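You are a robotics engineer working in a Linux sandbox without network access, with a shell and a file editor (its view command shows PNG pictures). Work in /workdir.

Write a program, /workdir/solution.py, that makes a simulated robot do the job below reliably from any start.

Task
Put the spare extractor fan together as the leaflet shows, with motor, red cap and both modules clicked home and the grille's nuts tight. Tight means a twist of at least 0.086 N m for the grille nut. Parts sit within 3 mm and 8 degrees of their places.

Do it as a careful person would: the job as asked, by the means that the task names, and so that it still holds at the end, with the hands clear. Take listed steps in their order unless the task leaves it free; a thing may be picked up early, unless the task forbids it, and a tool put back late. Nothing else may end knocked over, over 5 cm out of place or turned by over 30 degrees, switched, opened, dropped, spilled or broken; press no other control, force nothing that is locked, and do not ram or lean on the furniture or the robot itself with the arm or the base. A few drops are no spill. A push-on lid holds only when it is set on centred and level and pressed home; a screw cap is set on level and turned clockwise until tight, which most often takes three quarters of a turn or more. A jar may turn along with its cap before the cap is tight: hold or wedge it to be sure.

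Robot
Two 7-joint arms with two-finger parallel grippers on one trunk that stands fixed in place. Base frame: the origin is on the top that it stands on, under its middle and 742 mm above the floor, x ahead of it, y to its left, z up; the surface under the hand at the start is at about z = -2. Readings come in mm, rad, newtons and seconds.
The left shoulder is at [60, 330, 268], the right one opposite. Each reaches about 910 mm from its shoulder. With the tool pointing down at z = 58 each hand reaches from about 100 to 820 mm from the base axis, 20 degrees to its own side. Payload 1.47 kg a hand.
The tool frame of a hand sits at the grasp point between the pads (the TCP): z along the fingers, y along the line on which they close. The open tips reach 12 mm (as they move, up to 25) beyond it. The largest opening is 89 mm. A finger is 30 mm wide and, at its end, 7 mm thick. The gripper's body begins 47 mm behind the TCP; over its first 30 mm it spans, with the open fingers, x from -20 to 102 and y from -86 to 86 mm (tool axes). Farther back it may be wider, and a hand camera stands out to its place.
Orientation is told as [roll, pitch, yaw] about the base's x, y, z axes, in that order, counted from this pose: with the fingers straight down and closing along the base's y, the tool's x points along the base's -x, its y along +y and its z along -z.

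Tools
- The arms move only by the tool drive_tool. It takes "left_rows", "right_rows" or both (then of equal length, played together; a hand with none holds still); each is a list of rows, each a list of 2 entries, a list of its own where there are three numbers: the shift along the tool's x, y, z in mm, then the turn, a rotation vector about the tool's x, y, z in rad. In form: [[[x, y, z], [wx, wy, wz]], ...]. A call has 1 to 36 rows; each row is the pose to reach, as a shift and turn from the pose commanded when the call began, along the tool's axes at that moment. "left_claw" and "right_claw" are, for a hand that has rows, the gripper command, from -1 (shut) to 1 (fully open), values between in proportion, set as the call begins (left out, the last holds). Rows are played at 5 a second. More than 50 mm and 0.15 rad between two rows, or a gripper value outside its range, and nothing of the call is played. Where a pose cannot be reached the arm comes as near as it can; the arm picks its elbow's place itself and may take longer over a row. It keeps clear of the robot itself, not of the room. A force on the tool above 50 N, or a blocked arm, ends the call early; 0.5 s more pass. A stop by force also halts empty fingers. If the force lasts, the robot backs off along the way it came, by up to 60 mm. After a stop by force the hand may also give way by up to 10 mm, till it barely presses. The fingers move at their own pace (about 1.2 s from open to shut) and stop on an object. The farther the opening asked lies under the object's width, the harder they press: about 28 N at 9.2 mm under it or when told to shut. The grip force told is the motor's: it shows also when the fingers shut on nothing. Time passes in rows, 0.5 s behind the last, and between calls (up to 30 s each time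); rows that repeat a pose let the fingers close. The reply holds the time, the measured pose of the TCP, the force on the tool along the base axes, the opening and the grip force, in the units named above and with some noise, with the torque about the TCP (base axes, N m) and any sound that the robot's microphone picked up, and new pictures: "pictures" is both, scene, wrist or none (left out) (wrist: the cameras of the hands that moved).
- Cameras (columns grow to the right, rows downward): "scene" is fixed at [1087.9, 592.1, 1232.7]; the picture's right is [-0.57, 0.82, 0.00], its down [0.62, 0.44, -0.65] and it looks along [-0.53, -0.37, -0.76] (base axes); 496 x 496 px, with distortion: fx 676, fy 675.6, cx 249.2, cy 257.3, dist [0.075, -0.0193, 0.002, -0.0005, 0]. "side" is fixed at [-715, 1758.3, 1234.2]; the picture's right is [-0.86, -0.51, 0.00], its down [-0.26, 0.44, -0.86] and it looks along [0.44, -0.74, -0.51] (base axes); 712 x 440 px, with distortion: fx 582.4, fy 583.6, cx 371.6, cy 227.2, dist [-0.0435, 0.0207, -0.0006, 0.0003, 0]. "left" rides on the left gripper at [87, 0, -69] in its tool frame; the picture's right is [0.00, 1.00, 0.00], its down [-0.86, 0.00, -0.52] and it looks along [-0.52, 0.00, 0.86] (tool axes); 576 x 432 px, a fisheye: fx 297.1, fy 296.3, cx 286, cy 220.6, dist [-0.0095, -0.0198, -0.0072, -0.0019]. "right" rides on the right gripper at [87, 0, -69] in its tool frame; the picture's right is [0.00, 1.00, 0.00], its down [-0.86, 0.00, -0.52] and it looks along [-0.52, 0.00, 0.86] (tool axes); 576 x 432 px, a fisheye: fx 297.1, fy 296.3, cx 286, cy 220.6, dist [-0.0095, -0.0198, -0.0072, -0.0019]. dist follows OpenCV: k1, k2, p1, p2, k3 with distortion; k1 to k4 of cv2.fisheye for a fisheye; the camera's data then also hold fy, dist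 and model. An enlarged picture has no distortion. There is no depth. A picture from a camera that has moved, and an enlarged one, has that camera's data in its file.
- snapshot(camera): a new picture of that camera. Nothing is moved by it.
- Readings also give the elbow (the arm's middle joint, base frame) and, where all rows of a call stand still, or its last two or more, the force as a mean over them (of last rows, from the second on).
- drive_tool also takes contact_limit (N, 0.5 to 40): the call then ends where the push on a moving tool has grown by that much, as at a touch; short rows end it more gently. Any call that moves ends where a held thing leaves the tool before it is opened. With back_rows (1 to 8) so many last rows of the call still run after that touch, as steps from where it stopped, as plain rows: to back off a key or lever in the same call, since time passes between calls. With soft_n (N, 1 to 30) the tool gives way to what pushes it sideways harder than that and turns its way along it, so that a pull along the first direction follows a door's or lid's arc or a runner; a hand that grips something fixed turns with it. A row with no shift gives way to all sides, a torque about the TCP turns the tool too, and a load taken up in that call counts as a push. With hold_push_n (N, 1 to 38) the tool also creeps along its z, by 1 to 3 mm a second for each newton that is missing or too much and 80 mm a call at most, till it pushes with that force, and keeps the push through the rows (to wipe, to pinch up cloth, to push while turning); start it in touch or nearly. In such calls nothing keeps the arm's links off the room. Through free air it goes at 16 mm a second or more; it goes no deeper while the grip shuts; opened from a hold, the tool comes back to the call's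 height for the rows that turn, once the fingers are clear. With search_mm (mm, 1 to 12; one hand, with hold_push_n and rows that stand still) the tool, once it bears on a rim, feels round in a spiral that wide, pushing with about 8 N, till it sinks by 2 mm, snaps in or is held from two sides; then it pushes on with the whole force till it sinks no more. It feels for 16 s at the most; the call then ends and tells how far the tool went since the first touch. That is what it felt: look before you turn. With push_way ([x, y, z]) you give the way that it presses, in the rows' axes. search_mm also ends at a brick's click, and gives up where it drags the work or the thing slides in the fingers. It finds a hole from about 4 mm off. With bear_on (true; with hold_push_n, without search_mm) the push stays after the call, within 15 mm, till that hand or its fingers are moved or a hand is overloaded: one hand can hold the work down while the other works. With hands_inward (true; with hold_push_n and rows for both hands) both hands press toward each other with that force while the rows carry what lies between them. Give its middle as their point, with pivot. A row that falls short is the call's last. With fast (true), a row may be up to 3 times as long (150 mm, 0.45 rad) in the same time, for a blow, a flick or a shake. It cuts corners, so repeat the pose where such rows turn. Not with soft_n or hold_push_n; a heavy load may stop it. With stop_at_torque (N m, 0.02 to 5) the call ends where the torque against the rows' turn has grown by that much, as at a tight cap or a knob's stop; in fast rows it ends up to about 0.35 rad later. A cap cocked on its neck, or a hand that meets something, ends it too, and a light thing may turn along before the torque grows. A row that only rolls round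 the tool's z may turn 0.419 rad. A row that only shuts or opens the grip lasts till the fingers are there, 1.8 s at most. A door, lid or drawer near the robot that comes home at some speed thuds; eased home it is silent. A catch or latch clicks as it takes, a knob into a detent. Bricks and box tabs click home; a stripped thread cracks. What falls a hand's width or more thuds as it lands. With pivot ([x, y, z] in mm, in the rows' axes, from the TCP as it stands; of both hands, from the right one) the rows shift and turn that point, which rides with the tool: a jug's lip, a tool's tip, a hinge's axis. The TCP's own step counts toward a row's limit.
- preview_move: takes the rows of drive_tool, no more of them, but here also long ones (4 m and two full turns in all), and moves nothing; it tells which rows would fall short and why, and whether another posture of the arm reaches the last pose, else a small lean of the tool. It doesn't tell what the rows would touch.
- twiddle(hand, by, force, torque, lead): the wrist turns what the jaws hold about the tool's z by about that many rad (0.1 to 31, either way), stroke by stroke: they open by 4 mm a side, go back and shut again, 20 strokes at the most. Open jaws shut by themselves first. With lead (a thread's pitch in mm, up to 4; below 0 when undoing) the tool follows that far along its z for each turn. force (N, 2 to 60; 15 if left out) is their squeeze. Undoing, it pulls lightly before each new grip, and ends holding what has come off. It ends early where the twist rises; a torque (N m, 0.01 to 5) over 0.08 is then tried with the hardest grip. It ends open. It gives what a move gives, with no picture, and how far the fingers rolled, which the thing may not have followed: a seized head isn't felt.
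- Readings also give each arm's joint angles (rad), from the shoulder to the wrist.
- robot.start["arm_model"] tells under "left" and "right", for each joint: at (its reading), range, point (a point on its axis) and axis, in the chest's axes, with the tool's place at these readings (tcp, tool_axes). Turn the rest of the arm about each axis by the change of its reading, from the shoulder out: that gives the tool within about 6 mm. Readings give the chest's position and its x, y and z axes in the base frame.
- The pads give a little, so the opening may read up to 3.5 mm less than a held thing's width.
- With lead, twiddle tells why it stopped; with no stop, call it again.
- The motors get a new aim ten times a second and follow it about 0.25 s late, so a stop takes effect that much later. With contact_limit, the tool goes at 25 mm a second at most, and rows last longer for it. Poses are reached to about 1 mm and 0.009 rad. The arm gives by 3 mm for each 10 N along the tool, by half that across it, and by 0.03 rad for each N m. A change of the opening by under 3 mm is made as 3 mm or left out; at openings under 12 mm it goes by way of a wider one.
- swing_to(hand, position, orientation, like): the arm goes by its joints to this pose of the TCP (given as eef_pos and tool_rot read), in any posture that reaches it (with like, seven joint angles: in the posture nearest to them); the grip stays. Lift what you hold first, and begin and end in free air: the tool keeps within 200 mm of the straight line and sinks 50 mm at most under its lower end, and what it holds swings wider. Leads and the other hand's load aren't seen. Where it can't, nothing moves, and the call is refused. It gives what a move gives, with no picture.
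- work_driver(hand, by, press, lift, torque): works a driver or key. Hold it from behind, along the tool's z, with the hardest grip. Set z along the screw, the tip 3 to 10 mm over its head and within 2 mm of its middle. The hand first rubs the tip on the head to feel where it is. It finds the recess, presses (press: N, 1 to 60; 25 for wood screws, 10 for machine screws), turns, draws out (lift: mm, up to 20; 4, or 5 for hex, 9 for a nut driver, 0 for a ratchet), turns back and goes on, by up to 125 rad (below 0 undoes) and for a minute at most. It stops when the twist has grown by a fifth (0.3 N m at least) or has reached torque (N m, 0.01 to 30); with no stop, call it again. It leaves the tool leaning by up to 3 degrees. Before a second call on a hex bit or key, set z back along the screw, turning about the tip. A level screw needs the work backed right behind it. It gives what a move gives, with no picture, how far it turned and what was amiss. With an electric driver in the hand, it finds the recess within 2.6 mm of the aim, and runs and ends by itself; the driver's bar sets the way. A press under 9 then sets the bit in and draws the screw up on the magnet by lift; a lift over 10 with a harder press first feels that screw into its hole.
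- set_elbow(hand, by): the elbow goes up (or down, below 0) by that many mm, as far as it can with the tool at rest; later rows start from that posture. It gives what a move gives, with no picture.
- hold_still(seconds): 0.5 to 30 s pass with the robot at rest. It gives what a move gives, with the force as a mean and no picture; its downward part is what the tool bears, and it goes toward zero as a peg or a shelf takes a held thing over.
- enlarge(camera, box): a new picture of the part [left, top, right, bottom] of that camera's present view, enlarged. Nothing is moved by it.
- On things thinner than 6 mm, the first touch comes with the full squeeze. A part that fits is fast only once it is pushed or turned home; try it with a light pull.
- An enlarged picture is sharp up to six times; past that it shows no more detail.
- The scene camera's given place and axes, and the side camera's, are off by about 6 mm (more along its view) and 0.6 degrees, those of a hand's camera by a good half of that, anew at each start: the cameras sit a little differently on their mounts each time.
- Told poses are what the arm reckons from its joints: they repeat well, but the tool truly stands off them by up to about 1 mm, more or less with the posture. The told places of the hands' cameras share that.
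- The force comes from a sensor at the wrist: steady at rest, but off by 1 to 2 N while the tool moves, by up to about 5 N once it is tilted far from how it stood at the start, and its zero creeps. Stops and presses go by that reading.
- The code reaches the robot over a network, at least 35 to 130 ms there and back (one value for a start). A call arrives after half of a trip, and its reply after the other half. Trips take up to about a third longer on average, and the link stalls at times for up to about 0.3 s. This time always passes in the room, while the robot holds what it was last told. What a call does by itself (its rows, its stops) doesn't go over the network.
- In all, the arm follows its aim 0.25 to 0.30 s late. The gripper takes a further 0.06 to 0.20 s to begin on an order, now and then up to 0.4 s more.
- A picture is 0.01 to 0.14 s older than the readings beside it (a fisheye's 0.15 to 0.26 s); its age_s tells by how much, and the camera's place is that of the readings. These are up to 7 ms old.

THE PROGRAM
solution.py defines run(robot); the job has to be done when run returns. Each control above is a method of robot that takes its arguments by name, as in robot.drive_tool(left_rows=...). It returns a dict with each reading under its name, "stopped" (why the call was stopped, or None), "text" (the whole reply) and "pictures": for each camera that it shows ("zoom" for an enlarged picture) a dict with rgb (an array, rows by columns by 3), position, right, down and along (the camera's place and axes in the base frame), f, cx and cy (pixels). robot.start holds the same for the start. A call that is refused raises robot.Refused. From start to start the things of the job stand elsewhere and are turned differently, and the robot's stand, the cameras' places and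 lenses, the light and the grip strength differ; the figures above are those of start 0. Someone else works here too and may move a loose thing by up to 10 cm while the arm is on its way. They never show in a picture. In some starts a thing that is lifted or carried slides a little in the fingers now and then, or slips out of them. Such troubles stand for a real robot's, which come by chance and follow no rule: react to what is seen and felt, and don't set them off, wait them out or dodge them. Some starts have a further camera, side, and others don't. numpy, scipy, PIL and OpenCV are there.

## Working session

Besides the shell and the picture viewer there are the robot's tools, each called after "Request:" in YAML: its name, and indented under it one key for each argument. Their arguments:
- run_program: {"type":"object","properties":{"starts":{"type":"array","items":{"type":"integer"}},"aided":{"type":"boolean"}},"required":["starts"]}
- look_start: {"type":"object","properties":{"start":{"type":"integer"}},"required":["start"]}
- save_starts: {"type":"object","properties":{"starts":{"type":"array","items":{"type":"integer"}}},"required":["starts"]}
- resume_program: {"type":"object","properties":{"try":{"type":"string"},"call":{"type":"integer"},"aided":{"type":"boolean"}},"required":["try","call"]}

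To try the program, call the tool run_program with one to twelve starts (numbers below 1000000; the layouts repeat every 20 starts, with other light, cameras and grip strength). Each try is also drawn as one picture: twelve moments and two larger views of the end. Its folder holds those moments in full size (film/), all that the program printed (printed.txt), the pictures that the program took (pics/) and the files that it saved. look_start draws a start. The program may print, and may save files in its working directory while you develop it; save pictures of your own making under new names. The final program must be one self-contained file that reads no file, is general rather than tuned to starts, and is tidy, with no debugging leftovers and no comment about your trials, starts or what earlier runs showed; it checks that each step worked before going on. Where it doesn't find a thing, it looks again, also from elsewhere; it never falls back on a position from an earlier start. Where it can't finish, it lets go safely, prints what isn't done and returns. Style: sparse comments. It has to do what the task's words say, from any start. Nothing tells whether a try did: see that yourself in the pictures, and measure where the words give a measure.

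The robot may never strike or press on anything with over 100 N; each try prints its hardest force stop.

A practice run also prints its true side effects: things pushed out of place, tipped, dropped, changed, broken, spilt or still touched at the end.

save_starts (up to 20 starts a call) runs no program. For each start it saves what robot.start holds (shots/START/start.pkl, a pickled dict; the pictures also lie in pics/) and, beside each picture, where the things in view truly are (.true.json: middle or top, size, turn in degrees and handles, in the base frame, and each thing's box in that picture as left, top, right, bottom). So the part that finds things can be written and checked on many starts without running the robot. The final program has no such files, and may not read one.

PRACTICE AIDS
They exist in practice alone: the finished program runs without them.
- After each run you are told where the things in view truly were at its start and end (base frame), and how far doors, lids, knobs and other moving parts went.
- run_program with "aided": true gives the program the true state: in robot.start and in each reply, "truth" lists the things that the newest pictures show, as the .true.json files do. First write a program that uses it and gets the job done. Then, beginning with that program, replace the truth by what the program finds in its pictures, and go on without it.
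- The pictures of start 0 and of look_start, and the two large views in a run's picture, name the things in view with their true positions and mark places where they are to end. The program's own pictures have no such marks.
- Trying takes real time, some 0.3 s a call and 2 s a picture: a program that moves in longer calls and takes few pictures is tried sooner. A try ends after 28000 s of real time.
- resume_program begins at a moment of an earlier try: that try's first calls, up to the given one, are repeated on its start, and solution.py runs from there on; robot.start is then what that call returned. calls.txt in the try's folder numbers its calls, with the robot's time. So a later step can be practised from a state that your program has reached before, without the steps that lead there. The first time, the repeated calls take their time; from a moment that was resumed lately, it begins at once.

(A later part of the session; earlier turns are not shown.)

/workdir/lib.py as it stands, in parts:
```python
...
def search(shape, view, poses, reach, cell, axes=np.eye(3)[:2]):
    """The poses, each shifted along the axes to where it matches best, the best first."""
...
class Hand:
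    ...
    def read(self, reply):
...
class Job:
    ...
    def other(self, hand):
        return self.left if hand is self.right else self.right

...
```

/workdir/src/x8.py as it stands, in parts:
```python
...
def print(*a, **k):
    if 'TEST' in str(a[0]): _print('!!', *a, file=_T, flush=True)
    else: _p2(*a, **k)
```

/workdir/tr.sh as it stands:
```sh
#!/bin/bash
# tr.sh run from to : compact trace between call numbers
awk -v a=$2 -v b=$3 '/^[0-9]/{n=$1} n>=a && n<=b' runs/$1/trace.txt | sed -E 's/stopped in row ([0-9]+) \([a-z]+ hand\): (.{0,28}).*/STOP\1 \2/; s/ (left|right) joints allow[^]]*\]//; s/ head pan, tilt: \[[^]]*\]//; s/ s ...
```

```bash
cd /workdir && cat > chk.py <<'EOF'
import sys,glob,re
for d in sorted(glob.glob(f'/workdir/runs/{sys.argv[1]}_*')):
    L=open(d+'/trace.txt').read().split('\n'); cur=None; snaps=[]; search=[]; tw={}; fmax=0; other=set()
    for l in L:
        if l.startswith('== fit'): cur=l.split()[3]
        if 'heard:' in l:
            h=l.split('heard:')[1].strip()
            if 'snap' in h: snaps.append(cur[0])
            else: other.add((cur,h[:20]))
        if 'search_mm' in l: search.append(cur[0])
        m=re.search(r' F (\S+) (\S+) (\S+) Tz (\S+)',l)
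        if m:
            fmax=max(fmax,float(m[3]))
            if 'rows=2 hold_push_n=9' in l: tw[cur]=float(m[4])
    print(d.split('/')[-1],''.join(snaps),'search',''.join(search),'twist',list(tw.values()),'fmax',fmax,other or '')
EOF
python3 chk.py 044
```

```text
044_start520 mrdt search  twist [0.41, 0.25] fmax 28.7 
044_start528 mrdt search  twist [0.17, 0.21] fmax 25.2 
044_start531 mrdt search t twist [0.14, 0.17] fmax 30.2 
044_start532 mrdt search  twist [0.22, 0.25] fmax 27.4 
044_start534 mrdt search dt twist [0.2, 0.18] fmax 23.0 
044_start536 mrdt search d twist [0.12, 0.34] fmax 25.3 
044_start538 mrdt search r twist [0.19, 0.15] fmax 19.6 
044_start541 mrdt search dt twist [0.22, 0.23] fmax 26.3 
044_start543 mrdt search  twist [0.28, 0.23] fmax 26.4 
044_start547 mrdt search  twist [0.2, 0.25] fmax 29.0 
044_start549 mrdt search dt twist [0.27, 0.16] fmax 29.7 
044_start550 mrdt search  twist [0.18, 0.15] fmax 23.4 
```

```bash
cd /workdir && awk '/== screw_tight right first/,/== fit right second/' runs/044_start536/trace.txt | tail -22 | cut -c1-170; awk '/== screw_tight right first/,/== fit right second/' runs/044_start520/trace.txt | tail -15 | head -9 | cut -c1-170
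```

```text
329 R  rows=1 claw=-0.16 > 288.8 197.4 102.1 | -0.002 -0.003 -1.49 F 0.36 -0.12 0.07 Tz -0.01 w 37.2 g 0.1 t 564.5
330 R  rows=7 > 288.7 197.7 102.2 | 0.0 0.005 1.009 F 0.0 -0.1 0.0 Tz -0.02 w 37.2 g 0.2 t 566.6
331 R  rows=1 > 289.6 196.5 103.1 | 0.007 0.0 1.004 F 0.1 -0.2 0.2 Tz -0.01 w 37.2 g 0.1 t 567.4
332 R  rows=1 claw=-0.69 > 288.8 196.8 103.1 | 0.007 0.0 1.004 F -0.09 -0.06 0.12 Tz -0.02 w 25.2 g 28.5 t 568.7
333 R  rows=29 hold_push_n=9 stop_at_torque=0.1 > 289.1 198.2 102.3 | 0.012 0.003 -1.494 F 0.7 2.2 6.8 Tz 0.01 w 25.6 g 28.2 t 575.1
334 R  rows=6 hold_push_n=1 > 288.8 197.5 102.4 | 0.011 -0.002 -1.494 F -0.66 0.87 2.4 Tz 0.01 w 25.6 g 28.3 t 577.0
335 R  rows=1 claw=-0.16 > 289.3 196.4 101.4 | 0.012 -0.002 -1.494 F -0.16 0.33 0.64 Tz 0.0 w 37.6 g 0.0 t 578.2
336 R  rows=7 > 289.6 197.7 102.3 | -0.009 -0.004 1.012 F 0.0 -0.1 0.1 Tz -0.01 w 37.6 g 0.2 t 580.5
337 R  rows=1 > 289.4 196.6 102.8 | -0.002 0.005 1.012 F 0.1 -0.1 0.1 Tz -0.01 w 37.6 g 0.1 t 581.4
338 R  rows=1 claw=-0.69 > 289.3 196.7 102.7 | -0.002 0.005 1.012 F 0.06 0.03 0.11 Tz 0.0 w 26.0 g 28.2 t 582.8
339 R  rows=29 hold_push_n=9 stop_at_torque=0.1 > 289.6 196.4 102.1 | 0.003 0.005 -0.078 F -0.5 -1.0 -0.3 Tz -0.06 w 25.6 g 28.4 t 586.7 stopped in row 17 (right hand): t
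340 R  rows=4 hold_push_n=9 > 289.9 197.3 102.0 | 0.007 0.002 -0.078 F -0.7 -2.3 9.1 Tz -0.06 w 25.6 g 28.3 t 588.1
341 R  rows=2 hold_push_n=9 > 290.0 197.2 102.0 | 0.009 0.003 -0.135 F -0.3 -3.0 9.4 Tz 0.15 w 25.6 g 27.6 t 589.2
342 R  rows=2 hold_push_n=9 > 290.0 197.1 101.8 | 0.011 0.002 -0.188 F -0.8 -2.8 8.0 Tz 0.14 w 25.6 g 27.9 t 590.2
343 R  rows=2 hold_push_n=9 > 290.3 197.5 101.6 | 0.009 -0.002 -0.248 F -0.5 -1.4 8.5 Tz 0.12 w 25.2 g 27.8 t 591.3
344 R  rows=6 hold_push_n=1 > 290.0 197.0 101.5 | 0.006 0.006 -0.255 F 0.43 0.4 2.56 Tz 0.02 w 25.2 g 28.1 t 593.2
345 R  rows=1 claw=-0.16 > 289.7 196.8 101.2 | 0.007 0.005 -0.255 F 0.02 -0.28 1.06 Tz 0.0 w 37.6 g 0.1 t 594.4
346 R  rows=5 claw=0.35 > 288.6 197.2 120.0 | 0.0 0.0 -0.255 F 0.22 0.04 0.34 Tz -0.01 w 59.5 g 0.0 t 596.0
    fit 122 measure_part nut 289.1 197.1 72.9 -0.0 0.1 -0.0 0.96
    fit 123 measure_part nut 289.1 197.1 72.8 -0.0 0.1 -0.0 0.97
348 R  rows=4 > 288.2 197.2 190.5 | 0.0 0.0 -0.255 F 0.08 -0.51 0.44 Tz -0.01 w 59.5 g 0.1 t 597.7
== fit right second nut
348 R  rows=7 > 286.9 132.3 105.3 | 0.006 0.004 0.971 F -0.4 -0.4 -0.1 Tz 0.02 w 38.1 g 0.0 t 554.1
349 R  rows=1 > 287.2 132.4 106.5 | 0.005 0.004 0.965 F -0.3 -0.3 -0.3 Tz 0.03 w 38.1 g 0.1 t 555.0
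350 R  rows=1 claw=-0.69 > 287.1 132.4 106.5 | 0.0 -0.004 0.965 F -0.33 -0.19 -0.28 Tz 0.03 w 26.0 g 28.0 t 556.3
351 R  rows=29 hold_push_n=9 stop_at_torque=0.1 > 287.2 132.7 106.1 | 0.0 -0.002 -0.04 F -1.0 -1.2 0.0 Tz -0.14 w 25.5 g 27.4 t 560.0 stopped in row 16 (right hand): the 
352 R  rows=4 hold_push_n=9 > 287.6 133.6 106.0 | 0.005 -0.005 -0.035 F -1.3 -1.6 8.8 Tz -0.01 w 25.5 g 27.8 t 561.4
353 R  rows=2 hold_push_n=9 > 287.7 133.9 105.9 | 0.007 -0.01 -0.085 F -0.9 -1.9 8.1 Tz 0.23 w 25.5 g 27.8 t 562.6
354 R  rows=2 hold_push_n=9 > 288.1 134.7 105.6 | 0.007 -0.01 -0.147 F 1.0 -0.9 8.3 Tz 0.32 w 25.5 g 27.6 t 563.6
355 R  rows=2 hold_push_n=9 > 288.2 134.7 105.4 | 0.007 -0.009 -0.204 F 0.5 0.1 8.9 Tz 0.41 w 25.5 g 28.0 t 564.6
356 R  rows=6 hold_push_n=1 > 287.3 133.8 105.4 | 0.0 -0.005 -0.211 F 0.28 1.46 2.01 Tz 0.13 w 25.5 g 27.5 t 566.4
```

Request:
run_program:
  starts: [602,604,605,606,613,615,617,619,624,637,644,657]

```text
start 602: the program ran to its end; ended at 826 s after 479 calls; force stops 0; side effects: none; picture: runs/045_start602/film.png
truly, at the start (base frame, mm): spare fan housing middle [264.0, 93.0, 35.0], turned -84.0 degrees; fan impeller middle [312.0, 415.0, 5.0], turned -85.0 degrees; fan grille middle [351.0, -200.0, 16.0], turned -83.0 degrees; fan motor middle [201.0, 288.0, 25.0], turned -85.0 degrees; impeller cap middle [197.0, 358.0, 2.0], turned -85.0 degrees; timer module middle [190.0, 428.0, 12.0], turned -85.0 degrees; damp sensor module middle [323.0, 300.0, 12.0], turned -85.0 degrees; grille nut middle [223.0, -166.0, 2.0], turned -83.0 degrees; grille nut middle [235.0, -266.0, 2.0], turned -83.0 degrees; fan leaflet middle [534.0, 115.0, 123.0], turned -86.0 degrees; fan cover tray middle [306.0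, -206.0, -4.0], turned -83.0 degrees; fan parts tray middle [257.0, 359.0, -4.0], turned -85.0 degrees
truly, at the end (base frame, mm): spare fan housing middle [265.0, 96.0, 35.0], turned -85.0 degrees; fan impeller middle [265.0, 97.0, 37.0], turned -85.0 degrees; fan grille middle [265.0, 96.0, 62.0], turned -85.0 degrees; fan motor middle [262.0, 96.0, 25.0], turned -85.0 degrees; impeller cap middle [265.0, 96.0, 57.0], turned -34.0 degrees; timer module middle [258.0, 169.0, 44.0], turned -85.0 degrees; damp sensor module middle [271.0, 24.0, 44.0], turned -85.0 degrees; grille nut middle [204.0, 166.0, 76.0], turned -91.0 degrees; grille nut middle [326.0, 27.0, 76.0], turned 16.0 degrees; fan parts tray middle [257.0, 359.0, -4.0], turned -85.0 degrees; fan cover tray middle [306.0, -206.0, -4.0], turned -83.0 degrees; fan leaflet middle [534.0, 115.0, 123.0], turned -86.0 degrees
The fan is put together.
wall 1340 cpu 18

start 604: the program ran to its end; ended at 954 s after 535 calls; force stops 0; side effects: none; picture: runs/045_start604/film.png
truly, at the start (base frame, mm): spare fan housing middle [374.0, -77.0, 43.0], turned 83.0 degrees; fan impeller middle [420.0, 232.0, 13.0], turned -95.0 degrees; fan grille middle [357.0, -370.0, 24.0], turned -100.0 degrees; fan motor middle [288.0, 127.0, 33.0], turned -95.0 degrees; impeller cap middle [296.0, 197.0, 10.0], turned -95.0 degrees; timer module middle [303.0, 267.0, 19.0], turned -95.0 degrees; damp sensor module middle [410.0, 116.0, 19.0], turned -95.0 degrees; grille nut middle [245.0, -298.0, 10.0], turned -100.0 degrees; grille nut middle [227.0, -397.0, 10.0], turned -100.0 degrees; fan cover tray middle [312.0, -362.0, 4.0], turned -100.0 degrees; fan parts tray middle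 [356.0, 187.0, 4.0], turned -95.0 degrees; fan leaflet middle [611.0, -86.0, 131.0], turned -91.0 degrees
truly, at the end (base frame, mm): spare fan housing middle [374.0, -74.0, 43.0], turned 84.0 degrees; fan impeller middle [374.0, -75.0, 45.0], turned 83.0 degrees; fan grille middle [374.0, -74.0, 70.0], turned 84.0 degrees; fan motor middle [376.0, -74.0, 33.0], turned 84.0 degrees; impeller cap middle [374.0, -74.0, 65.0], turned -101.0 degrees; timer module middle [366.0, -147.0, 53.0], turned 84.0 degrees; damp sensor module middle [382.0, -2.0, 52.0], turned 83.0 degrees; grille nut middle [420.0, -154.0, 84.0], turned -58.0 degrees; grille nut middle [327.0, 5.0, 84.0], turned 3.0 degrees; fan cover tray middle [312.0, -362.0, 4.0], turned -100.0 degrees; fan parts tray middle [356.0, 186.0, 4.0], turned -95.0 degrees
truly, parts that move: teal welcome box left wall top turns from 90 (shut) to 0 (open) degrees: -0 at the start, -0 to -0 on the way, -0 at the end; teal welcome box left inner wall turns from 90 (shut) to 0 (open) degrees: -0 at the start, -0 to -0 on the way, -0 at the end
Trying the motor again: the motor did not click home.
The fan is put together.
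wall 1580 cpu 26

start 605: the program ran to its end; ended at 779 s after 475 calls; force stops 0; side effects: none; picture: runs/045_start605/film.png
truly, at the start (base frame, mm): spare fan housing middle [308.0, 23.0, 37.0], turned -70.0 degrees; fan impeller middle [335.0, 341.0, 7.0], turned -84.0 degrees; fan grille middle [339.0, -283.0, 18.0], turned -87.0 degrees; fan motor middle [227.0, 212.0, 27.0], turned -84.0 degrees; impeller cap middle [221.0, 282.0, 4.0], turned -84.0 degrees; timer module middle [213.0, 351.0, 14.0], turned -84.0 degrees; damp sensor module middle [348.0, 226.0, 14.0], turned -84.0 degrees; grille nut middle [213.0, -239.0, 4.0], turned -87.0 degrees; grille nut middle [218.0, -339.0, 4.0], turned -87.0 degrees; fan leaflet middle [562.0, 84.0, 125.0], turned -84.0 degrees; fan parts tray middle [281.0, 284.0, -2.0], turned -84.0 degrees; fan cover tray middle [294.0, -285.0, -2.0], turned -87.0 degrees
truly, at the end (base frame, mm): spare fan housing middle [311.0, 18.0, 37.0], turned -72.0 degrees; fan impeller middle [311.0, 19.0, 39.0], turned -72.0 degrees; fan grille middle [311.0, 19.0, 64.0], turned -71.0 degrees; fan motor middle [309.0, 18.0, 27.0], turned -72.0 degrees; impeller cap middle [311.0, 18.0, 59.0], turned -82.0 degrees; timer module middle [288.0, 88.0, 46.0], turned -72.0 degrees; damp sensor module middle [334.0, -51.0, 46.0], turned -72.0 degrees; grille nut middle [236.0, 71.0, 78.0], turned 24.0 degrees; grille nut middle [387.0, -35.0, 78.0], turned 11.0 degrees; fan cover tray middle [294.0, -285.0, -2.0], turned -87.0 degrees; fan parts tray middle [281.0, 284.0, -2.0], turned -84.0 degrees
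The fan is put together.
wall 1321 cpu 18

start 606: the program ran to its end; ended at 762 s after 483 calls; force stops 0; side effects: none; picture: runs/045_start606/film.png
truly, at the start (base frame, mm): spare fan housing middle [315.0, 93.0, 39.0], turned -95.0 degrees; fan impeller middle [424.0, 385.0, 9.0], turned -100.0 degrees; fan grille middle [337.0, -210.0, 20.0], turned -102.0 degrees; fan motor middle [283.0, 293.0, 29.0], turned -100.0 degrees; impeller cap middle [298.0, 361.0, 5.0], turned -100.0 degrees; timer module middle [310.0, 430.0, 15.0], turned -100.0 degrees; damp sensor module middle [403.0, 271.0, 15.0], turned -100.0 degrees; grille nut middle [227.0, -135.0, 6.0], turned -102.0 degrees; grille nut middle [206.0, -233.0, 6.0], turned -102.0 degrees; fan parts tray middle [356.0, 346.0, 0.0], turned -100.0 degrees; fan leaflet middle [596.0, 61.0, 126.0], turned -96.0 degrees; fan cover tray middle [293.0, -200.0, 0.0], turned -102.0 degrees
truly, at the end (base frame, mm): spare fan housing middle [310.0, 93.0, 39.0], turned -97.0 degrees; fan impeller middle [311.0, 94.0, 41.0], turned -97.0 degrees; fan grille middle [311.0, 93.0, 66.0], turned -97.0 degrees; fan motor middle [308.0, 93.0, 29.0], turned -97.0 degrees; impeller cap middle [310.0, 93.0, 60.0], turned -107.0 degrees; timer module middle [319.0, 165.0, 47.0], turned -97.0 degrees; damp sensor module middle [302.0, 20.0, 47.0], turned -97.0 degrees; grille nut middle [356.0, 13.0, 80.0], turned -115.0 degrees; grille nut middle [265.0, 173.0, 80.0], turned -14.0 degrees; fan parts tray middle [356.0, 346.0, 0.0], turned -100.0 degrees; fan cover tray middle [293.0, -200.0, 0.0], turned -102.0 degrees
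The fan is put together.
wall 1263 cpu 17

start 613: the program ran to its end; ended at 750 s after 476 calls; force stops 0; side effects: none; picture: runs/045_start613/film.png
truly, at the start (base frame, mm): spare fan housing middle [322.0, -41.0, 41.0], turned -89.0 degrees; fan impeller middle [371.0, 290.0, 11.0], turned -86.0 degrees; fan grille middle [402.0, -314.0, 22.0], turned -81.0 degrees; fan motor middle [258.0, 165.0, 31.0], turned -86.0 degrees; impeller cap middle [255.0, 235.0, 8.0], turned -86.0 degrees; timer module middle [250.0, 305.0, 18.0], turned -86.0 degrees; damp sensor module middle [380.0, 175.0, 18.0], turned -86.0 degrees; grille nut middle [272.0, -284.0, 8.0], turned -81.0 degrees; grille nut middle [288.0, -382.0, 8.0], turned -81.0 degrees; fan cover tray middle [357.0, -321.0, 2.0], turned -81.0 degrees; fan leaflet middle [602.0, -28.0, 129.0], turned -82.0 degrees; fan parts tray middle [315.0, 235.0, 2.0], turned -86.0 degrees
truly, at the end (base frame, mm): spare fan housing middle [321.0, -42.0, 41.0], turned -91.0 degrees; fan impeller middle [321.0, -42.0, 44.0], turned -91.0 degrees; fan grille middle [321.0, -42.0, 68.0], turned -91.0 degrees; fan motor middle [318.0, -42.0, 32.0], turned -90.0 degrees; impeller cap middle [321.0, -42.0, 63.0], turned -86.0 degrees; timer module middle [321.0, 31.0, 50.0], turned -91.0 degrees; damp sensor module middle [320.0, -115.0, 50.0], turned -90.0 degrees; grille nut middle [375.0, -117.0, 82.0], turned -58.0 degrees; grille nut middle [266.0, 32.0, 82.0], turned -32.0 degrees; fan cover tray middle [357.0, -321.0, 2.0], turned -81.0 degrees; fan parts tray middle [315.0, 235.0, 2.0], turned -86.0 degrees
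The fan is put together.
wall 1225 cpu 17

start 615: the program ran to its end; ended at 918 s after 537 calls; force stops 0; side effects: none; picture: runs/045_start615/film.png
truly, at the start (base frame, mm): spare fan housing middle [334.0, 26.0, 43.0], turned -81.0 degrees; fan impeller middle [365.0, 387.0, 13.0], turned -79.0 degrees; fan grille middle [412.0, -234.0, 24.0], turned -85.0 degrees; fan motor middle [268.0, 249.0, 33.0], turned -79.0 degrees; impeller cap middle [256.0, 318.0, 10.0], turned -79.0 degrees; timer module middle [242.0, 387.0, 19.0], turned -79.0 degrees; damp sensor module middle [388.0, 273.0, 19.0], turned -79.0 degrees; grille nut middle [285.0, -196.0, 10.0], turned -85.0 degrees; grille nut middle [294.0, -296.0, 10.0], turned -85.0 degrees; fan leaflet middle [608.0, 66.0, 131.0], turned -84.0 degrees; fan cover tray middle [367.0, -238.0, 4.0], turned -85.0 degrees; fan parts tray middle [316.0, 325.0, 4.0], turned -79.0 degrees
truly, at the end (base frame, mm): spare fan housing middle [327.0, 24.0, 43.0], turned -87.0 degrees; fan impeller middle [327.0, 25.0, 45.0], turned -81.0 degrees; fan grille middle [327.0, 24.0, 70.0], turned -88.0 degrees; fan motor middle [325.0, 24.0, 33.0], turned -87.0 degrees; impeller cap middle [327.0, 24.0, 65.0], turned -90.0 degrees; timer module middle [324.0, 97.0, 52.0], turned -88.0 degrees; damp sensor module middle [331.0, -49.0, 53.0], turned -88.0 degrees; grille nut middle [269.0, 95.0, 84.0], turned -91.0 degrees; grille nut middle [386.0, -47.0, 84.0], turned -90.0 degrees; fan parts tray middle [316.0, 325.0, 4.0], turned -79.0 degrees; fan cover tray middle [367.0, -238.0, 4.0], turned -85.0 degrees
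Trying the motor again: the motor slipped out of the fingers.
The fan is put together.
wall 1466 cpu 47

start 617: the program ran to its end; ended at 774 s after 472 calls; force stops 1, the hardest at 50 N; side effects: none; picture: runs/045_start617/film.png
truly, at the start (base frame, mm): spare fan housing middle [315.0, -25.0, 36.0], turned -103.0 degrees; fan impeller middle [395.0, 293.0, 6.0], turned -88.0 degrees; fan grille middle [335.0, -292.0, 17.0], turned -82.0 degrees; fan motor middle [276.0, 174.0, 26.0], turned -88.0 degrees; impeller cap middle [276.0, 244.0, 3.0], turned -88.0 degrees; timer module middle [274.0, 314.0, 12.0], turned -88.0 degrees; damp sensor module middle [398.0, 177.0, 12.0], turned -88.0 degrees; grille nut middle [207.0, -259.0, 3.0], turned -82.0 degrees; grille nut middle [220.0, -358.0, 3.0], turned -82.0 degrees; fan cover tray middle [291.0, -298.0, -3.0], turned -82.0 degrees; fan leaflet middle [586.0, -43.0, 123.0], turned -94.0 degrees; fan parts tray middle [336.0, 240.0, -3.0], turned -88.0 degrees
truly, at the end (base frame, mm): spare fan housing middle [314.0, -22.0, 36.0], turned -105.0 degrees; fan impeller middle [314.0, -21.0, 38.0], turned -105.0 degrees; fan grille middle [314.0, -21.0, 63.0], turned -105.0 degrees; fan motor middle [312.0, -21.0, 26.0], turned -105.0 degrees; impeller cap middle [314.0, -22.0, 57.0], turned -88.0 degrees; timer module middle [333.0, 49.0, 44.0], turned -105.0 degrees; damp sensor module middle [295.0, -92.0, 44.0], turned -105.0 degrees; grille nut middle [280.0, 64.0, 77.0], turned -2.0 degrees; grille nut middle [348.0, -107.0, 77.0], turned -3.0 degrees; fan cover tray middle [291.0, -298.0, -3.0], turned -82.0 degrees; fan parts tray middle [336.0, 240.0,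 -3.0], turned -88.0 degrees
The fan is put together.
wall 1255 cpu 17

start 619: the program ran to its end; ended at 797 s after 490 calls; force stops 0; side effects: none; picture: runs/045_start619/film.png
truly, at the start (base frame, mm): spare fan housing middle [334.0, 34.0, 40.0], turned -100.0 degrees; fan impeller middle [440.0, 364.0, 10.0], turned -92.0 degrees; fan grille middle [340.0, -228.0, 21.0], turned -104.0 degrees; fan motor middle [314.0, 252.0, 30.0], turned -92.0 degrees; impeller cap middle [319.0, 322.0, 7.0], turned -92.0 degrees; timer module middle [321.0, 392.0, 17.0], turned -92.0 degrees; damp sensor module middle [436.0, 248.0, 17.0], turned -92.0 degrees; grille nut middle [233.0, -150.0, 7.0], turned -104.0 degrees; grille nut middle [209.0, -247.0, 7.0], turned -104.0 degrees; fan parts tray middle [379.0, 315.0, 1.0], turned -92.0 degrees; fan leaflet middle [607.0, -46.0, 128.0], turned -97.0 degrees; fan cover tray middle [297.0, -217.0, 1.0], turned -104.0 degrees
truly, at the end (base frame, mm): spare fan housing middle [339.0, 40.0, 40.0], turned -98.0 degrees; fan impeller middle [339.0, 41.0, 42.0], turned -100.0 degrees; fan grille middle [339.0, 41.0, 67.0], turned -98.0 degrees; fan motor middle [337.0, 41.0, 30.0], turned -98.0 degrees; impeller cap middle [339.0, 40.0, 62.0], turned -85.0 degrees; timer module middle [349.0, 113.0, 49.0], turned -98.0 degrees; damp sensor module middle [329.0, -32.0, 49.0], turned -98.0 degrees; grille nut middle [384.0, -40.0, 81.0], turned -99.0 degrees; grille nut middle [294.0, 121.0, 81.0], turned -18.0 degrees; fan parts tray middle [379.0, 315.0, 1.0], turned -92.0 degrees; fan cover tray middle [297.0, -217.0, 1.0], turned -104.0 degrees
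The fan is put together.
wall 1329 cpu 17

start 624: the program ran to its end; ended at 853 s after 496 calls; force stops 0; side effects: none; picture: runs/045_start624/film.png
truly, at the start (base frame, mm): spare fan housing middle [374.0, -77.0, 38.0], turned 83.0 degrees; fan impeller middle [420.0, 232.0, 8.0], turned -95.0 degrees; fan grille middle [357.0, -370.0, 19.0], turned -100.0 degrees; fan motor middle [288.0, 127.0, 28.0], turned -95.0 degrees; impeller cap middle [296.0, 197.0, 5.0], turned -95.0 degrees; timer module middle [303.0, 267.0, 15.0], turned -95.0 degrees; damp sensor module middle [410.0, 116.0, 15.0], turned -95.0 degrees; grille nut middle [245.0, -298.0, 5.0], turned -100.0 degrees; grille nut middle [227.0, -397.0, 5.0], turned -100.0 degrees; fan cover tray middle [312.0, -362.0, -1.0], turned -100.0 degrees; fan leaflet middle [611.0, -86.0, 126.0], turned -91.0 degrees; fan parts tray middle [356.0, 187.0, -1.0], turned -95.0 degrees
truly, at the end (base frame, mm): spare fan housing middle [372.0, -77.0, 38.0], turned 82.0 degrees; fan impeller middle [372.0, -78.0, 40.0], turned 82.0 degrees; fan grille middle [372.0, -77.0, 65.0], turned 82.0 degrees; fan motor middle [374.0, -78.0, 28.0], turned 85.0 degrees; impeller cap middle [372.0, -77.0, 60.0], turned -103.0 degrees; timer module middle [361.0, -150.0, 47.0], turned 81.0 degrees; damp sensor module middle [382.0, -5.0, 47.0], turned 82.0 degrees; grille nut middle [328.0, 4.0, 79.0], turned 32.0 degrees; grille nut middle [416.0, -158.0, 79.0], turned -29.0 degrees; fan cover tray middle [312.0, -362.0, -1.0], turned -100.0 degrees; fan parts tray middle [356.0, 186.0, -1.0], turned -95.0 degrees
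The fan is put together.
wall 1378 cpu 30

start 637: the program ran to its end; ended at 772 s after 486 calls; force stops 0; side effects: none; picture: runs/045_start637/film.png
truly, at the start (base frame, mm): spare fan housing middle [315.0, -25.0, 41.0], turned -103.0 degrees; fan impeller middle [395.0, 293.0, 11.0], turned -88.0 degrees; fan grille middle [335.0, -292.0, 22.0], turned -82.0 degrees; fan motor middle [276.0, 174.0, 31.0], turned -88.0 degrees; impeller cap middle [276.0, 244.0, 8.0], turned -88.0 degrees; timer module middle [274.0, 314.0, 17.0], turned -88.0 degrees; damp sensor module middle [398.0, 177.0, 17.0], turned -88.0 degrees; grille nut middle [207.0, -259.0, 8.0], turned -82.0 degrees; grille nut middle [220.0, -358.0, 8.0], turned -82.0 degrees; fan leaflet middle [586.0, -43.0, 129.0], turned -94.0 degrees; fan cover tray middle [291.0, -298.0, 2.0], turned -82.0 degrees; fan parts tray middle [336.0, 240.0, 2.0], turned -88.0 degrees
truly, at the end (base frame, mm): spare fan housing middle [314.0, -24.0, 41.0], turned -105.0 degrees; fan impeller middle [315.0, -23.0, 43.0], turned -106.0 degrees; fan grille middle [315.0, -24.0, 68.0], turned -105.0 degrees; fan motor middle [312.0, -23.0, 31.0], turned -105.0 degrees; impeller cap middle [314.0, -24.0, 62.0], turned -89.0 degrees; timer module middle [334.0, 47.0, 49.0], turned -105.0 degrees; damp sensor module middle [295.0, -94.0, 49.0], turned -105.0 degrees; grille nut middle [281.0, 62.0, 82.0], turned -3.0 degrees; grille nut middle [348.0, -109.0, 82.0], turned 0.0 degrees; fan cover tray middle [291.0, -298.0, 2.0], turned -82.0 degrees; fan parts tray middle [336.0, 240.0, 2.0], turned -88.0 degrees
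The fan is put together.
wall 1255 cpu 16

start 644: the program ran to its end; ended at 872 s after 493 calls; force stops 0; side effects: none; picture: runs/045_start644/film.png
truly, at the start (base frame, mm): spare fan housing middle [374.0, -77.0, 41.0], turned 83.0 degrees; fan impeller middle [420.0, 232.0, 11.0], turned -95.0 degrees; fan grille middle [357.0, -370.0, 22.0], turned -100.0 degrees; fan motor middle [288.0, 127.0, 31.0], turned -95.0 degrees; impeller cap middle [296.0, 197.0, 7.0], turned -95.0 degrees; timer module middle [303.0, 267.0, 17.0], turned -95.0 degrees; damp sensor module middle [410.0, 116.0, 17.0], turned -95.0 degrees; grille nut middle [245.0, -298.0, 8.0], turned -100.0 degrees; grille nut middle [227.0, -397.0, 8.0], turned -100.0 degrees; fan leaflet middle [611.0, -86.0, 128.0], turned -91.0 degrees; fan cover tray middle [312.0, -362.0, 2.0], turned -100.0 degrees; fan parts tray middle [356.0, 187.0, 2.0], turned -95.0 degrees
truly, at the end (base frame, mm): spare fan housing middle [372.0, -75.0, 41.0], turned 79.0 degrees; fan impeller middle [372.0, -76.0, 43.0], turned 79.0 degrees; fan grille middle [372.0, -75.0, 68.0], turned 79.0 degrees; fan motor middle [374.0, -76.0, 31.0], turned 81.0 degrees; impeller cap middle [372.0, -75.0, 62.0], turned -107.0 degrees; timer module middle [357.0, -147.0, 49.0], turned 79.0 degrees; damp sensor module middle [386.0, -4.0, 49.0], turned 78.0 degrees; grille nut middle [411.0, -159.0, 82.0], turned -63.0 degrees; grille nut middle [332.0, 8.0, 82.0], turned 2.0 degrees; fan cover tray middle [312.0, -362.0, 2.0], turned -100.0 degrees; fan parts tray middle [356.0, 187.0, 2.0], turned -95.0 degrees
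The fan is put together.
wall 1455 cpu 17

start 657: the program ran to its end; ended at 949 s after 539 calls; force stops 0; side effects: none; picture: runs/045_start657/film.png
truly, at the start (base frame, mm): spare fan housing middle [315.0, -25.0, 42.0], turned -103.0 degrees; fan impeller middle [394.0, 293.0, 12.0], turned -88.0 degrees; fan grille middle [335.0, -292.0, 23.0], turned -82.0 degrees; fan motor middle [276.0, 174.0, 32.0], turned -88.0 degrees; impeller cap middle [276.0, 244.0, 8.0], turned -88.0 degrees; timer module middle [274.0, 314.0, 18.0], turned -88.0 degrees; damp sensor module middle [398.0, 177.0, 18.0], turned -88.0 degrees; grille nut middle [207.0, -259.0, 9.0], turned -82.0 degrees; grille nut middle [220.0, -358.0, 9.0], turned -82.0 degrees; fan leaflet middle [586.0, -43.0, 129.0], turned -94.0 degrees; fan cover tray middle [291.0, -298.0, 3.0], turned -82.0 degrees; fan parts tray middle [336.0, 240.0, 3.0], turned -88.0 degrees
truly, at the end (base frame, mm): spare fan housing middle [312.0, -30.0, 42.0], turned -104.0 degrees; fan impeller middle [312.0, -30.0, 44.0], turned -105.0 degrees; fan grille middle [313.0, -30.0, 69.0], turned -104.0 degrees; fan motor middle [310.0, -30.0, 32.0], turned -105.0 degrees; impeller cap middle [312.0, -30.0, 63.0], turned -87.0 degrees; timer module middle [330.0, 40.0, 50.0], turned -104.0 degrees; damp sensor module middle [294.0, -101.0, 50.0], turned -105.0 degrees; grille nut middle [277.0, 55.0, 83.0], turned 0.0 degrees; grille nut middle [347.0, -116.0, 83.0], turned -3.0 degrees; fan cover tray middle [291.0, -298.0, 3.0], turned -82.0 degrees; fan parts tray middle [336.0, 240.0, 3.0], turned -88.0 degrees
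Trying the red cap again: the red cap is not where it was.
Trying the grille again: the grille does not sit right in the fingers.
The fan is put together.
wall 1576 cpu 43
```

```bash
cd /workdir && python3 chk.py 045
```

```text
045_start602 mrdt search d twist [0.25, 0.22] fmax 23.7 
045_start604 mrdt search m twist [0.31, 0.21] fmax 28.2 
045_start605 mrdt search rt twist [0.32, 0.23] fmax 27.0 
045_start606 mrdt search  twist [0.3, 0.24] fmax 27.8 
045_start613 mrdt search  twist [0.21, 0.16] fmax 25.3 
045_start615 mrdt search  twist [0.13, 0.21] fmax 22.7 
045_start617 mrdt search  twist [0.18, 0.26] fmax 29.2 
045_start619 mrdt search  twist [0.25, 0.14] fmax 27.1 
045_start624 mrdt search  twist [0.21, 0.2] fmax 24.7 
045_start637 mrdt search  twist [0.14, 0.2] fmax 27.3 
045_start644 mrdt search f twist [0.23, 0.16] fmax 22.2 
045_start657 mrdt search gs twist [0.18, 0.21] fmax 27.0 
```

```bash
cd /workdir && grep -m1 -B4 -A2 "hardest at" runs/045_start617/trace.txt | cut -c1-300; echo; awk '/== take left motor/{f=1} f&&/Trying/{exit} f' runs/045_start604/trace.txt | grep -v "fit.*\(measure_part\|look_in\)" | awk 'NR<32 || NR%4==0' | cut -c1-150; echo; grep -B400 "does not sit right" runs/045_start657/trace.txt | awk '/== take right grille/{f=1} f' | awk '/fit.*look_in_hand/{n++; if(n>5) next} 1' | tail -14 | cut -c1-150
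```

```text
== take left motor
39 preview_move every row is in reach
  # best_grip 40 291.5 127.3 44.9 -0.0 -0.0 152.1
40 L  rows=27 claw=1.0 > 291.2 127.7 194.6 | -0.002 0.0 2.653 F 0.58 -0.33 -0.47 Tz 0.0 w 88.8 g 0.2 t 97.6
42 L  rows=5 claw=0.26 > 289.8 127.6 101.5 | -0.002 0.0 2.653 F 0.77 -0.57 -0.41 Tz 0.0 w 56.0 g 0.1 t 99.5
44 L  rows=4 > 290.6 126.8 94.6 | -0.002 0.0 2.653 F 0.56 -0.42 0.2 Tz 0.0 w 56.0 g 0.0 t 101.1
45 L  rows=10 contact_limit=6 > 290.4 126.7 45.2 | -0.002 -0.001 2.644 F 0.0 -0.3 -0.1 Tz 0.01 w 56.0 g 0.1 t 103.8
46 L  rows=1 claw=-0.37 > 290.4 126.7 45.4 | 0.0 0.0 2.644 F 0.19 -0.24 0.16 Tz 0.0 w 40.0 g 27.9 t 105.2
  # look_in_hand motor 0.1 0.2 -42.5 -0.0 -0.3 -156.8
== insert left motor
    fit 24 locate_housing housing 373.1 -79.1 -1.3 0.2 0.0 172.7 0.89
    fit 25 locate_housing housing 373.1 -79.2 -1.2 0.2 0.1 172.7 0.89
    fit 26 locate_housing housing 373.1 -79.2 -1.2 0.2 0.0 172.7 0.88
    fit 27 locate_housing housing 373.4 -79.1 -1.5 0.2 -0.1 173.0 0.76
    fit 28 locate_housing housing 373.1 -79.2 -1.2 0.2 0.1 172.7 0.89
    fit 29 locate_housing housing 373.1 -79.2 -1.2 0.2 0.1 172.7 0.89
    fit 30 locate_housing housing 372.7 -81.4 -0.4 -0.6 -0.0 172.9 0.77
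    fit 31 locate_housing housing 373.0 -78.8 -1.6 0.1 0.1 172.6 0.84
    fit 32 locate_housing housing 373.1 -79.2 -1.2 0.2 0.1 172.7 0.89
    fit 33 locate_housing housing 372.7 -81.3 -0.5 -0.6 0.0 172.9 0.77
49 L  rows=36 > 372.8 -79.1 107.0 | 0.003 -0.002 -0.529 F 0.04 -0.34 -1.67 Tz 0.0 w 39.6 g 28.0 t 113.6
  # look_in_hand motor 0.3 0.4 -42.8 -0.2 -0.6 -156.8
    fit 35 locate_housing housing 374.7 -77.5 -1.4 0.0 0.1 172.8 0.99
52 L  rows=3 > 373.7 -77.9 99.0 | -0.002 -0.009 -0.528 F 0.27 -0.63 -1.44 Tz 0.0 w 39.6 g 27.5 t 115.2
53 L  rows=8 contact_limit=5 > 374.6 -76.9 62.2 | -0.002 -0.009 -0.528 F 0.1 -0.3 -1.5 Tz 0.0 w 39.6 g 27.3 t 117.4
54 L  rows=6 hold_push_n=4 > 374.2 -78.0 55.7 | -0.002 -0.009 -0.528 F 0.15 -0.19 -0.55 Tz 0.01 w 39.6 g 28.2 t 119.3
55 L  rows=6 hold_push_n=4 > 373.9 -78.4 54.4 | 0.002 -0.013 -0.529 F -0.62 0.65 2.55 Tz 0.03 w 39.6 g 27.2 t 121.2
  # sits motor False rel -0.2 0.9 9.0 -0.0 0.1 0.0
56 L  rows=6 hold_push_n=8 > 373.2 -78.1 53.5 | 0.002 -0.014 -0.53 F -1.26 1.07 5.96 Tz -0.02 w 39.6 g 28.0 t 123.1
  # sits motor False rel 0.5 0.7 8.1 0.0 0.2 -0.0
57 L  rows=6 hold_push_n=8 search_mm=3 > 371.3 -76.9 49.1 | 0.004 -0.016 -0.557 F -0.21 -0.1 6.5 Tz 0.2 w 39.2 g 27.4 t 140.0 the left tool went since
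  # sits motor True rel 2.4 -0.3 3.7 -0.0 0.3 -1.6
== click_home left motor
64 L  rows=1 claw=-0.55 > 375.0 -77.0 68.3 | 0.002 -0.007 -0.546 F 0.48 -0.49 0.19 Tz 0.01 w 19.6 g 0.1 t 149.6
68 L  rows=2 > 375.6 -76.5 64.8 | 0.003 -0.023 -0.545 F 1.1 0.8 17.8 Tz -0.08 w 20.4 g 2.2 t 155.5
72 L  rows=2 > 374.5 -75.9 65.0 | 0.007 -0.031 -0.541 F -1.1 -0.1 2.9 Tz 0.02 w 19.6 g 0.1 t 159.8 stopped in row 2 (left hand): the held thing left t
```

```bash
cd /workdir && ./tr.sh 045_start604 57 72 260 | grep -v " fit "; echo; grep "stopped" runs/045_start617/trace.txt | grep -v stop_at_torque | cut -c1-330; echo; awk '/== take right grille/{f=1} f&&/Trying/{exit} f' runs/045_start657/trace.txt | awk '/fit.*look_in_hand/{n++; if(n>6) next} 1' | tail -32 | cut -c1-150
```

```text
57 L r6 push=8 search_mm=3 > 371.3 -76.9 49.1 | 0.004 -0.016 -0.557 F -0.21 -0.1 6.5 Tz 0.2 w 39.2 g 27.4 the left tool went since the first touch: [-1.9, 1.3, -4.3]
  # sits motor True rel 2.4 -0.3 3.7 -0.0 0.3 -1.6
58 L r6 push=15 > 371.2 -76.9 49.1 | 0.004 -0.021 -0.555 F -0.06 -0.19 13.32 Tz -0.22 w 39.2 g 28.1
59 L r6 push=1 > 371.9 -75.4 49.4 | 0.002 -0.007 -0.546 F -0.37 -0.81 -0.24 w 39.2 g 28.0
60 L r1 claw=0.15 > 372.0 -75.8 49.7 | 0.002 -0.007 -0.546 F 0.24 -0.26 -0.33 w 50.8
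== click_home left motor
61 L r3 > 371.6 -75.8 78.6 | 0.002 -0.007 -0.546 F -0.06 -0.24 0.17 w 50.8
63 L r5 > 375.0 -77.0 68.3 | 0.002 -0.007 -0.546 F 0.52 -0.49 0.01 w 50.8
64 L r1 claw=-0.55 > 375.0 -77.0 68.3 | 0.002 -0.007 -0.546 F 0.48 -0.49 0.19 w 19.6
65 L r6 push=4 > 375.1 -77.3 65.4 | 0.003 -0.009 -0.546 F -0.41 0.57 3.04 Tz 0.04 w 19.6
66 L r6 push=15 > 375.3 -76.8 65.0 | 0.005 -0.019 -0.545 F -0.25 1.89 14.91 Tz 0.05 w 20.0 g 1.1
67 L r2 > 375.5 -76.6 64.8 | 0.005 -0.023 -0.545 F -0.5 1.7 17.0 Tz 0.05 w 20.4 g 2.2
68 L r2 > 375.6 -76.5 64.8 | 0.003 -0.023 -0.545 F 1.1 0.8 17.8 Tz -0.08 w 20.4 g 2.2
69 L r2 > 375.6 -76.5 64.8 | 0.003 -0.023 -0.545 F 0.5 2.2 19.8 w 20.4 g 1.7
70 L r2 > 375.6 -76.5 64.7 | 0.003 -0.023 -0.545 F -0.1 3.1 22.1 w 20.9 g 2.9
71 L r2 > 375.6 -76.4 64.6 | 0.003 -0.026 -0.544 F -0.5 3.0 25.2 w 20.9 g 3.9
72 L r2 > 374.5 -75.9 65.0 | 0.007 -0.031 -0.541 F -1.1 -0.1 2.9 w 19.6 STOP2 the held thing left the tool
!! Trying the motor again: the motor did not click home.
== recover left

14 R  rows=17 contact_limit=3 > 382.6 29.0 65.7 | 0.0 -0.002 -1.796 F 0.1 0.2 0.4 Tz 0.01 w 16.5 g 0.1 t 28.1 stopped in row 10 (right hand): the force on the tool changed by as much as was asked; the commanded pose now lies on the row's line, as far along as the tool got
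27 L  rows=17 contact_limit=3 > 383.4 29.7 66.2 | -0.002 0.001 -1.789 F -0.1 1.0 3.4 Tz -0.01 w 15.9 g 0.1 t 59.3 stopped in row 10 (left hand): the force on the tool changed by as much as was asked; the commanded pose now lies on the row's line, as far along as the tool got
165 L  rows=2 > 297.8 -95.2 85.4 | -0.007 -0.005 -0.225 F -0.6 -0.1 0.2 Tz 0.0 w 14.1 g 0.2 t 255.4 heard: snap stopped in row 2 (left hand): the force on the tool passed its limit at 50 N (the readings are from after the stop); the commanded pose is now the measured one

    fit 83 measure_part grille 335.5 -292.8 0.7 0.2 -0.0 7.4 0.95
    fit 84 measure_part grille 335.5 -292.8 0.8 0.3 -0.0 7.4 0.95
230 R  rows=4 > 335.3 -293.3 74.0 | -0.002 0.002 -2.373 F 0.06 0.15 0.19 Tz 0.01 w 55.9 g 0.1 t 352.0
231 R  rows=4 contact_limit=6 > 335.7 -293.3 55.9 | -0.002 0.002 -2.373 F -0.3 0.2 0.2 Tz 0.02 w 55.9 g 0.0 t 353.4
232 R  rows=1 claw=-0.37 > 335.6 -293.3 55.8 | 0.004 -0.005 -2.374 F -0.23 0.08 0.53 Tz -0.05 w 39.6 g 27.3 t 354.9
    fit 85 look_in_hand grille 336.3 -293.9 0.6 0.1 0.1 7.5 0.93
  # look_in_hand grille -0.4 0.7 -55.2 0.4 -0.0 143.5
== insert right grille
234 L  rows=11 claw=1.0 > 325.3 189.1 220.3 | -0.75 0.302 0.098 F 0.32 -0.2 -0.16 Tz 0.02 w 88.8 g 0.0 t 358.9
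    fit 86 locate_housing housing 316.0 -25.0 -3.3 -0.0 -0.2 -13.0 1.00
236 R  rows=28 > 315.6 -24.2 158.9 | 0.007 -0.007 -2.73 F -0.04 0.13 -1.26 Tz 0.02 w 39.6 g 27.8 t 365.4
    fit 87 look_in_hand grille 316.0 -25.0 103.7 0.1 -0.2 -12.8 0.96
  # look_in_hand grille -0.4 0.5 -55.2 0.7 -0.3 143.6
    fit 88 line_up grille 315.6 -23.0 103.7 -0.2 -0.3 -12.6 0.99
239 R  rows=3 > 316.0 -26.0 149.3 | 0.002 -0.007 -2.738 F -0.04 0.22 -1.34 Tz 0.0 w 39.2 g 28.4 t 367.0
240 R  rows=6 contact_limit=5 > 316.2 -26.3 120.7 | 0.0 -0.007 -2.738 F -0.3 0.3 0.8 Tz -0.03 w 39.2 g 27.6 t 368.9
241 R  rows=6 hold_push_n=4 > 316.0 -26.3 120.6 | 0.0 -0.007 -2.738 F -0.61 -0.12 2.82 Tz 0.03 w 39.2 g 27.6 t 370.7
  # sits grille False rel -0.2 0.2 18.8 0.1 -0.0 -0.0
242 R  rows=6 hold_push_n=8 > 316.2 -26.3 119.0 | 0.016 -0.002 -2.738 F 0.25 1.33 5.05 Tz -0.02 w 39.2 g 28.2 t 372.6
  # sits grille False rel 0.8 -0.3 17.1 -0.5 -0.8 -0.0
243 R  rows=6 hold_push_n=8 search_mm=3 > 315.1 -28.2 113.0 | 0.023 -0.007 -2.724 F -0.44 1.04 6.12 Tz 0.02 w 39.6 g 27.4 t 379.2 the right tool went 
  # sits grille False rel 0.1 -2.9 11.1 -0.9 -0.8 0.8
244 R  rows=6 hold_push_n=1 > 315.4 -27.9 113.0 | 0.024 -0.005 -2.725 F -0.24 0.02 0.02 Tz 0.01 w 39.6 g 27.9 t 381.1
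245 R  rows=7 > 315.6 -28.4 128.4 | 0.023 -0.005 -2.725 F -0.14 0.13 -1.27 Tz 0.0 w 39.6 g 28.1 t 383.1
246 R  rows=30 > 335.0 -291.7 84.6 | 0.003 -0.004 -2.725 F 0.07 0.26 -1.48 Tz 0.02 w 39.6 g 27.7 t 389.9
247 L  rows=5 claw=1.0 > 325.4 189.8 220.4 | -0.751 0.302 0.1 F -0.02 0.23 0.39 Tz 0.02 w 88.8 g 0.1 t 391.5
    fit 89 locate_housing housing 314.8 -28.9 -3.4 -0.0 -0.2 -11.3 0.98
249 R  rows=28 > 314.7 -29.7 160.7 | 0.0 -0.005 -2.709 F -0.12 0.38 -1.32 Tz 0.01 w 39.6 g 28.1 t 398.0
    fit 90 look_in_hand grille 315.0 -28.5 107.7 -0.8 1.0 -9.8 0.35
    fit 91 look_in_hand grille 315.0 -28.4 108.6 -0.6 1.0 -9.8 0.43
    fit 92 look_in_hand grille 315.4 -28.6 103.3 -0.1 0.5 -9.8 0.32
    fit 93 look_in_hand grille 315.0 -28.3 109.0 -0.5 1.0 -9.8 0.44
```

```bash
cd /workdir && for f in runs/04[45]*/trace.txt; do grep "# sits motor" $f | awk '$6>-9&&$6<9&&$7>-9&&$7<9{printf "%s ", $8}' | awk '{printf "%s>%s  ", $1,$NF}'; done; echo; for f in runs/04[45]*/trace.txt; do grep "# sits red" $f | awk '$7>-9&&$7<9&&$8>-9&&$8<9{printf "%s ", $9}' | awk '{printf "%s>%s  ", $1,$NF}'; done
```

```text
1.4>1.4  1.5>1.5  1.5>1.5  1.8>1.8  1.5>1.5  1.5>1.5  1.5>1.5  1.5>1.5  1.2>1.2  1.5>1.5  1.8>1.8  1.6>1.6  1.5>1.5  9.0>1.4  1.2>1.2  1.4>1.4  1.4>1.4  1.5>1.5  1.6>1.6  1.8>1.8  1.2>1.2  1.6>1.6  0.9>0.9  1.2>1.2  
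1.4>1.4  6.3>1.2  1.8>1.8  1.7>1.7  0.3>0.3  1.5>1.5  6.9>1.6  6.1>1.7  6.6>1.3  6.4>1.6  6.5>1.6  1.8>1.8  1.5>1.5  6.3>1.4  6.5>0.7  6.6>1.3  6.0>1.7  1.7>1.7  6.3>1.3  6.0>1.3  6.7>1.7  6.5>1.6  1.1>1.1  5.8>0.8  
```

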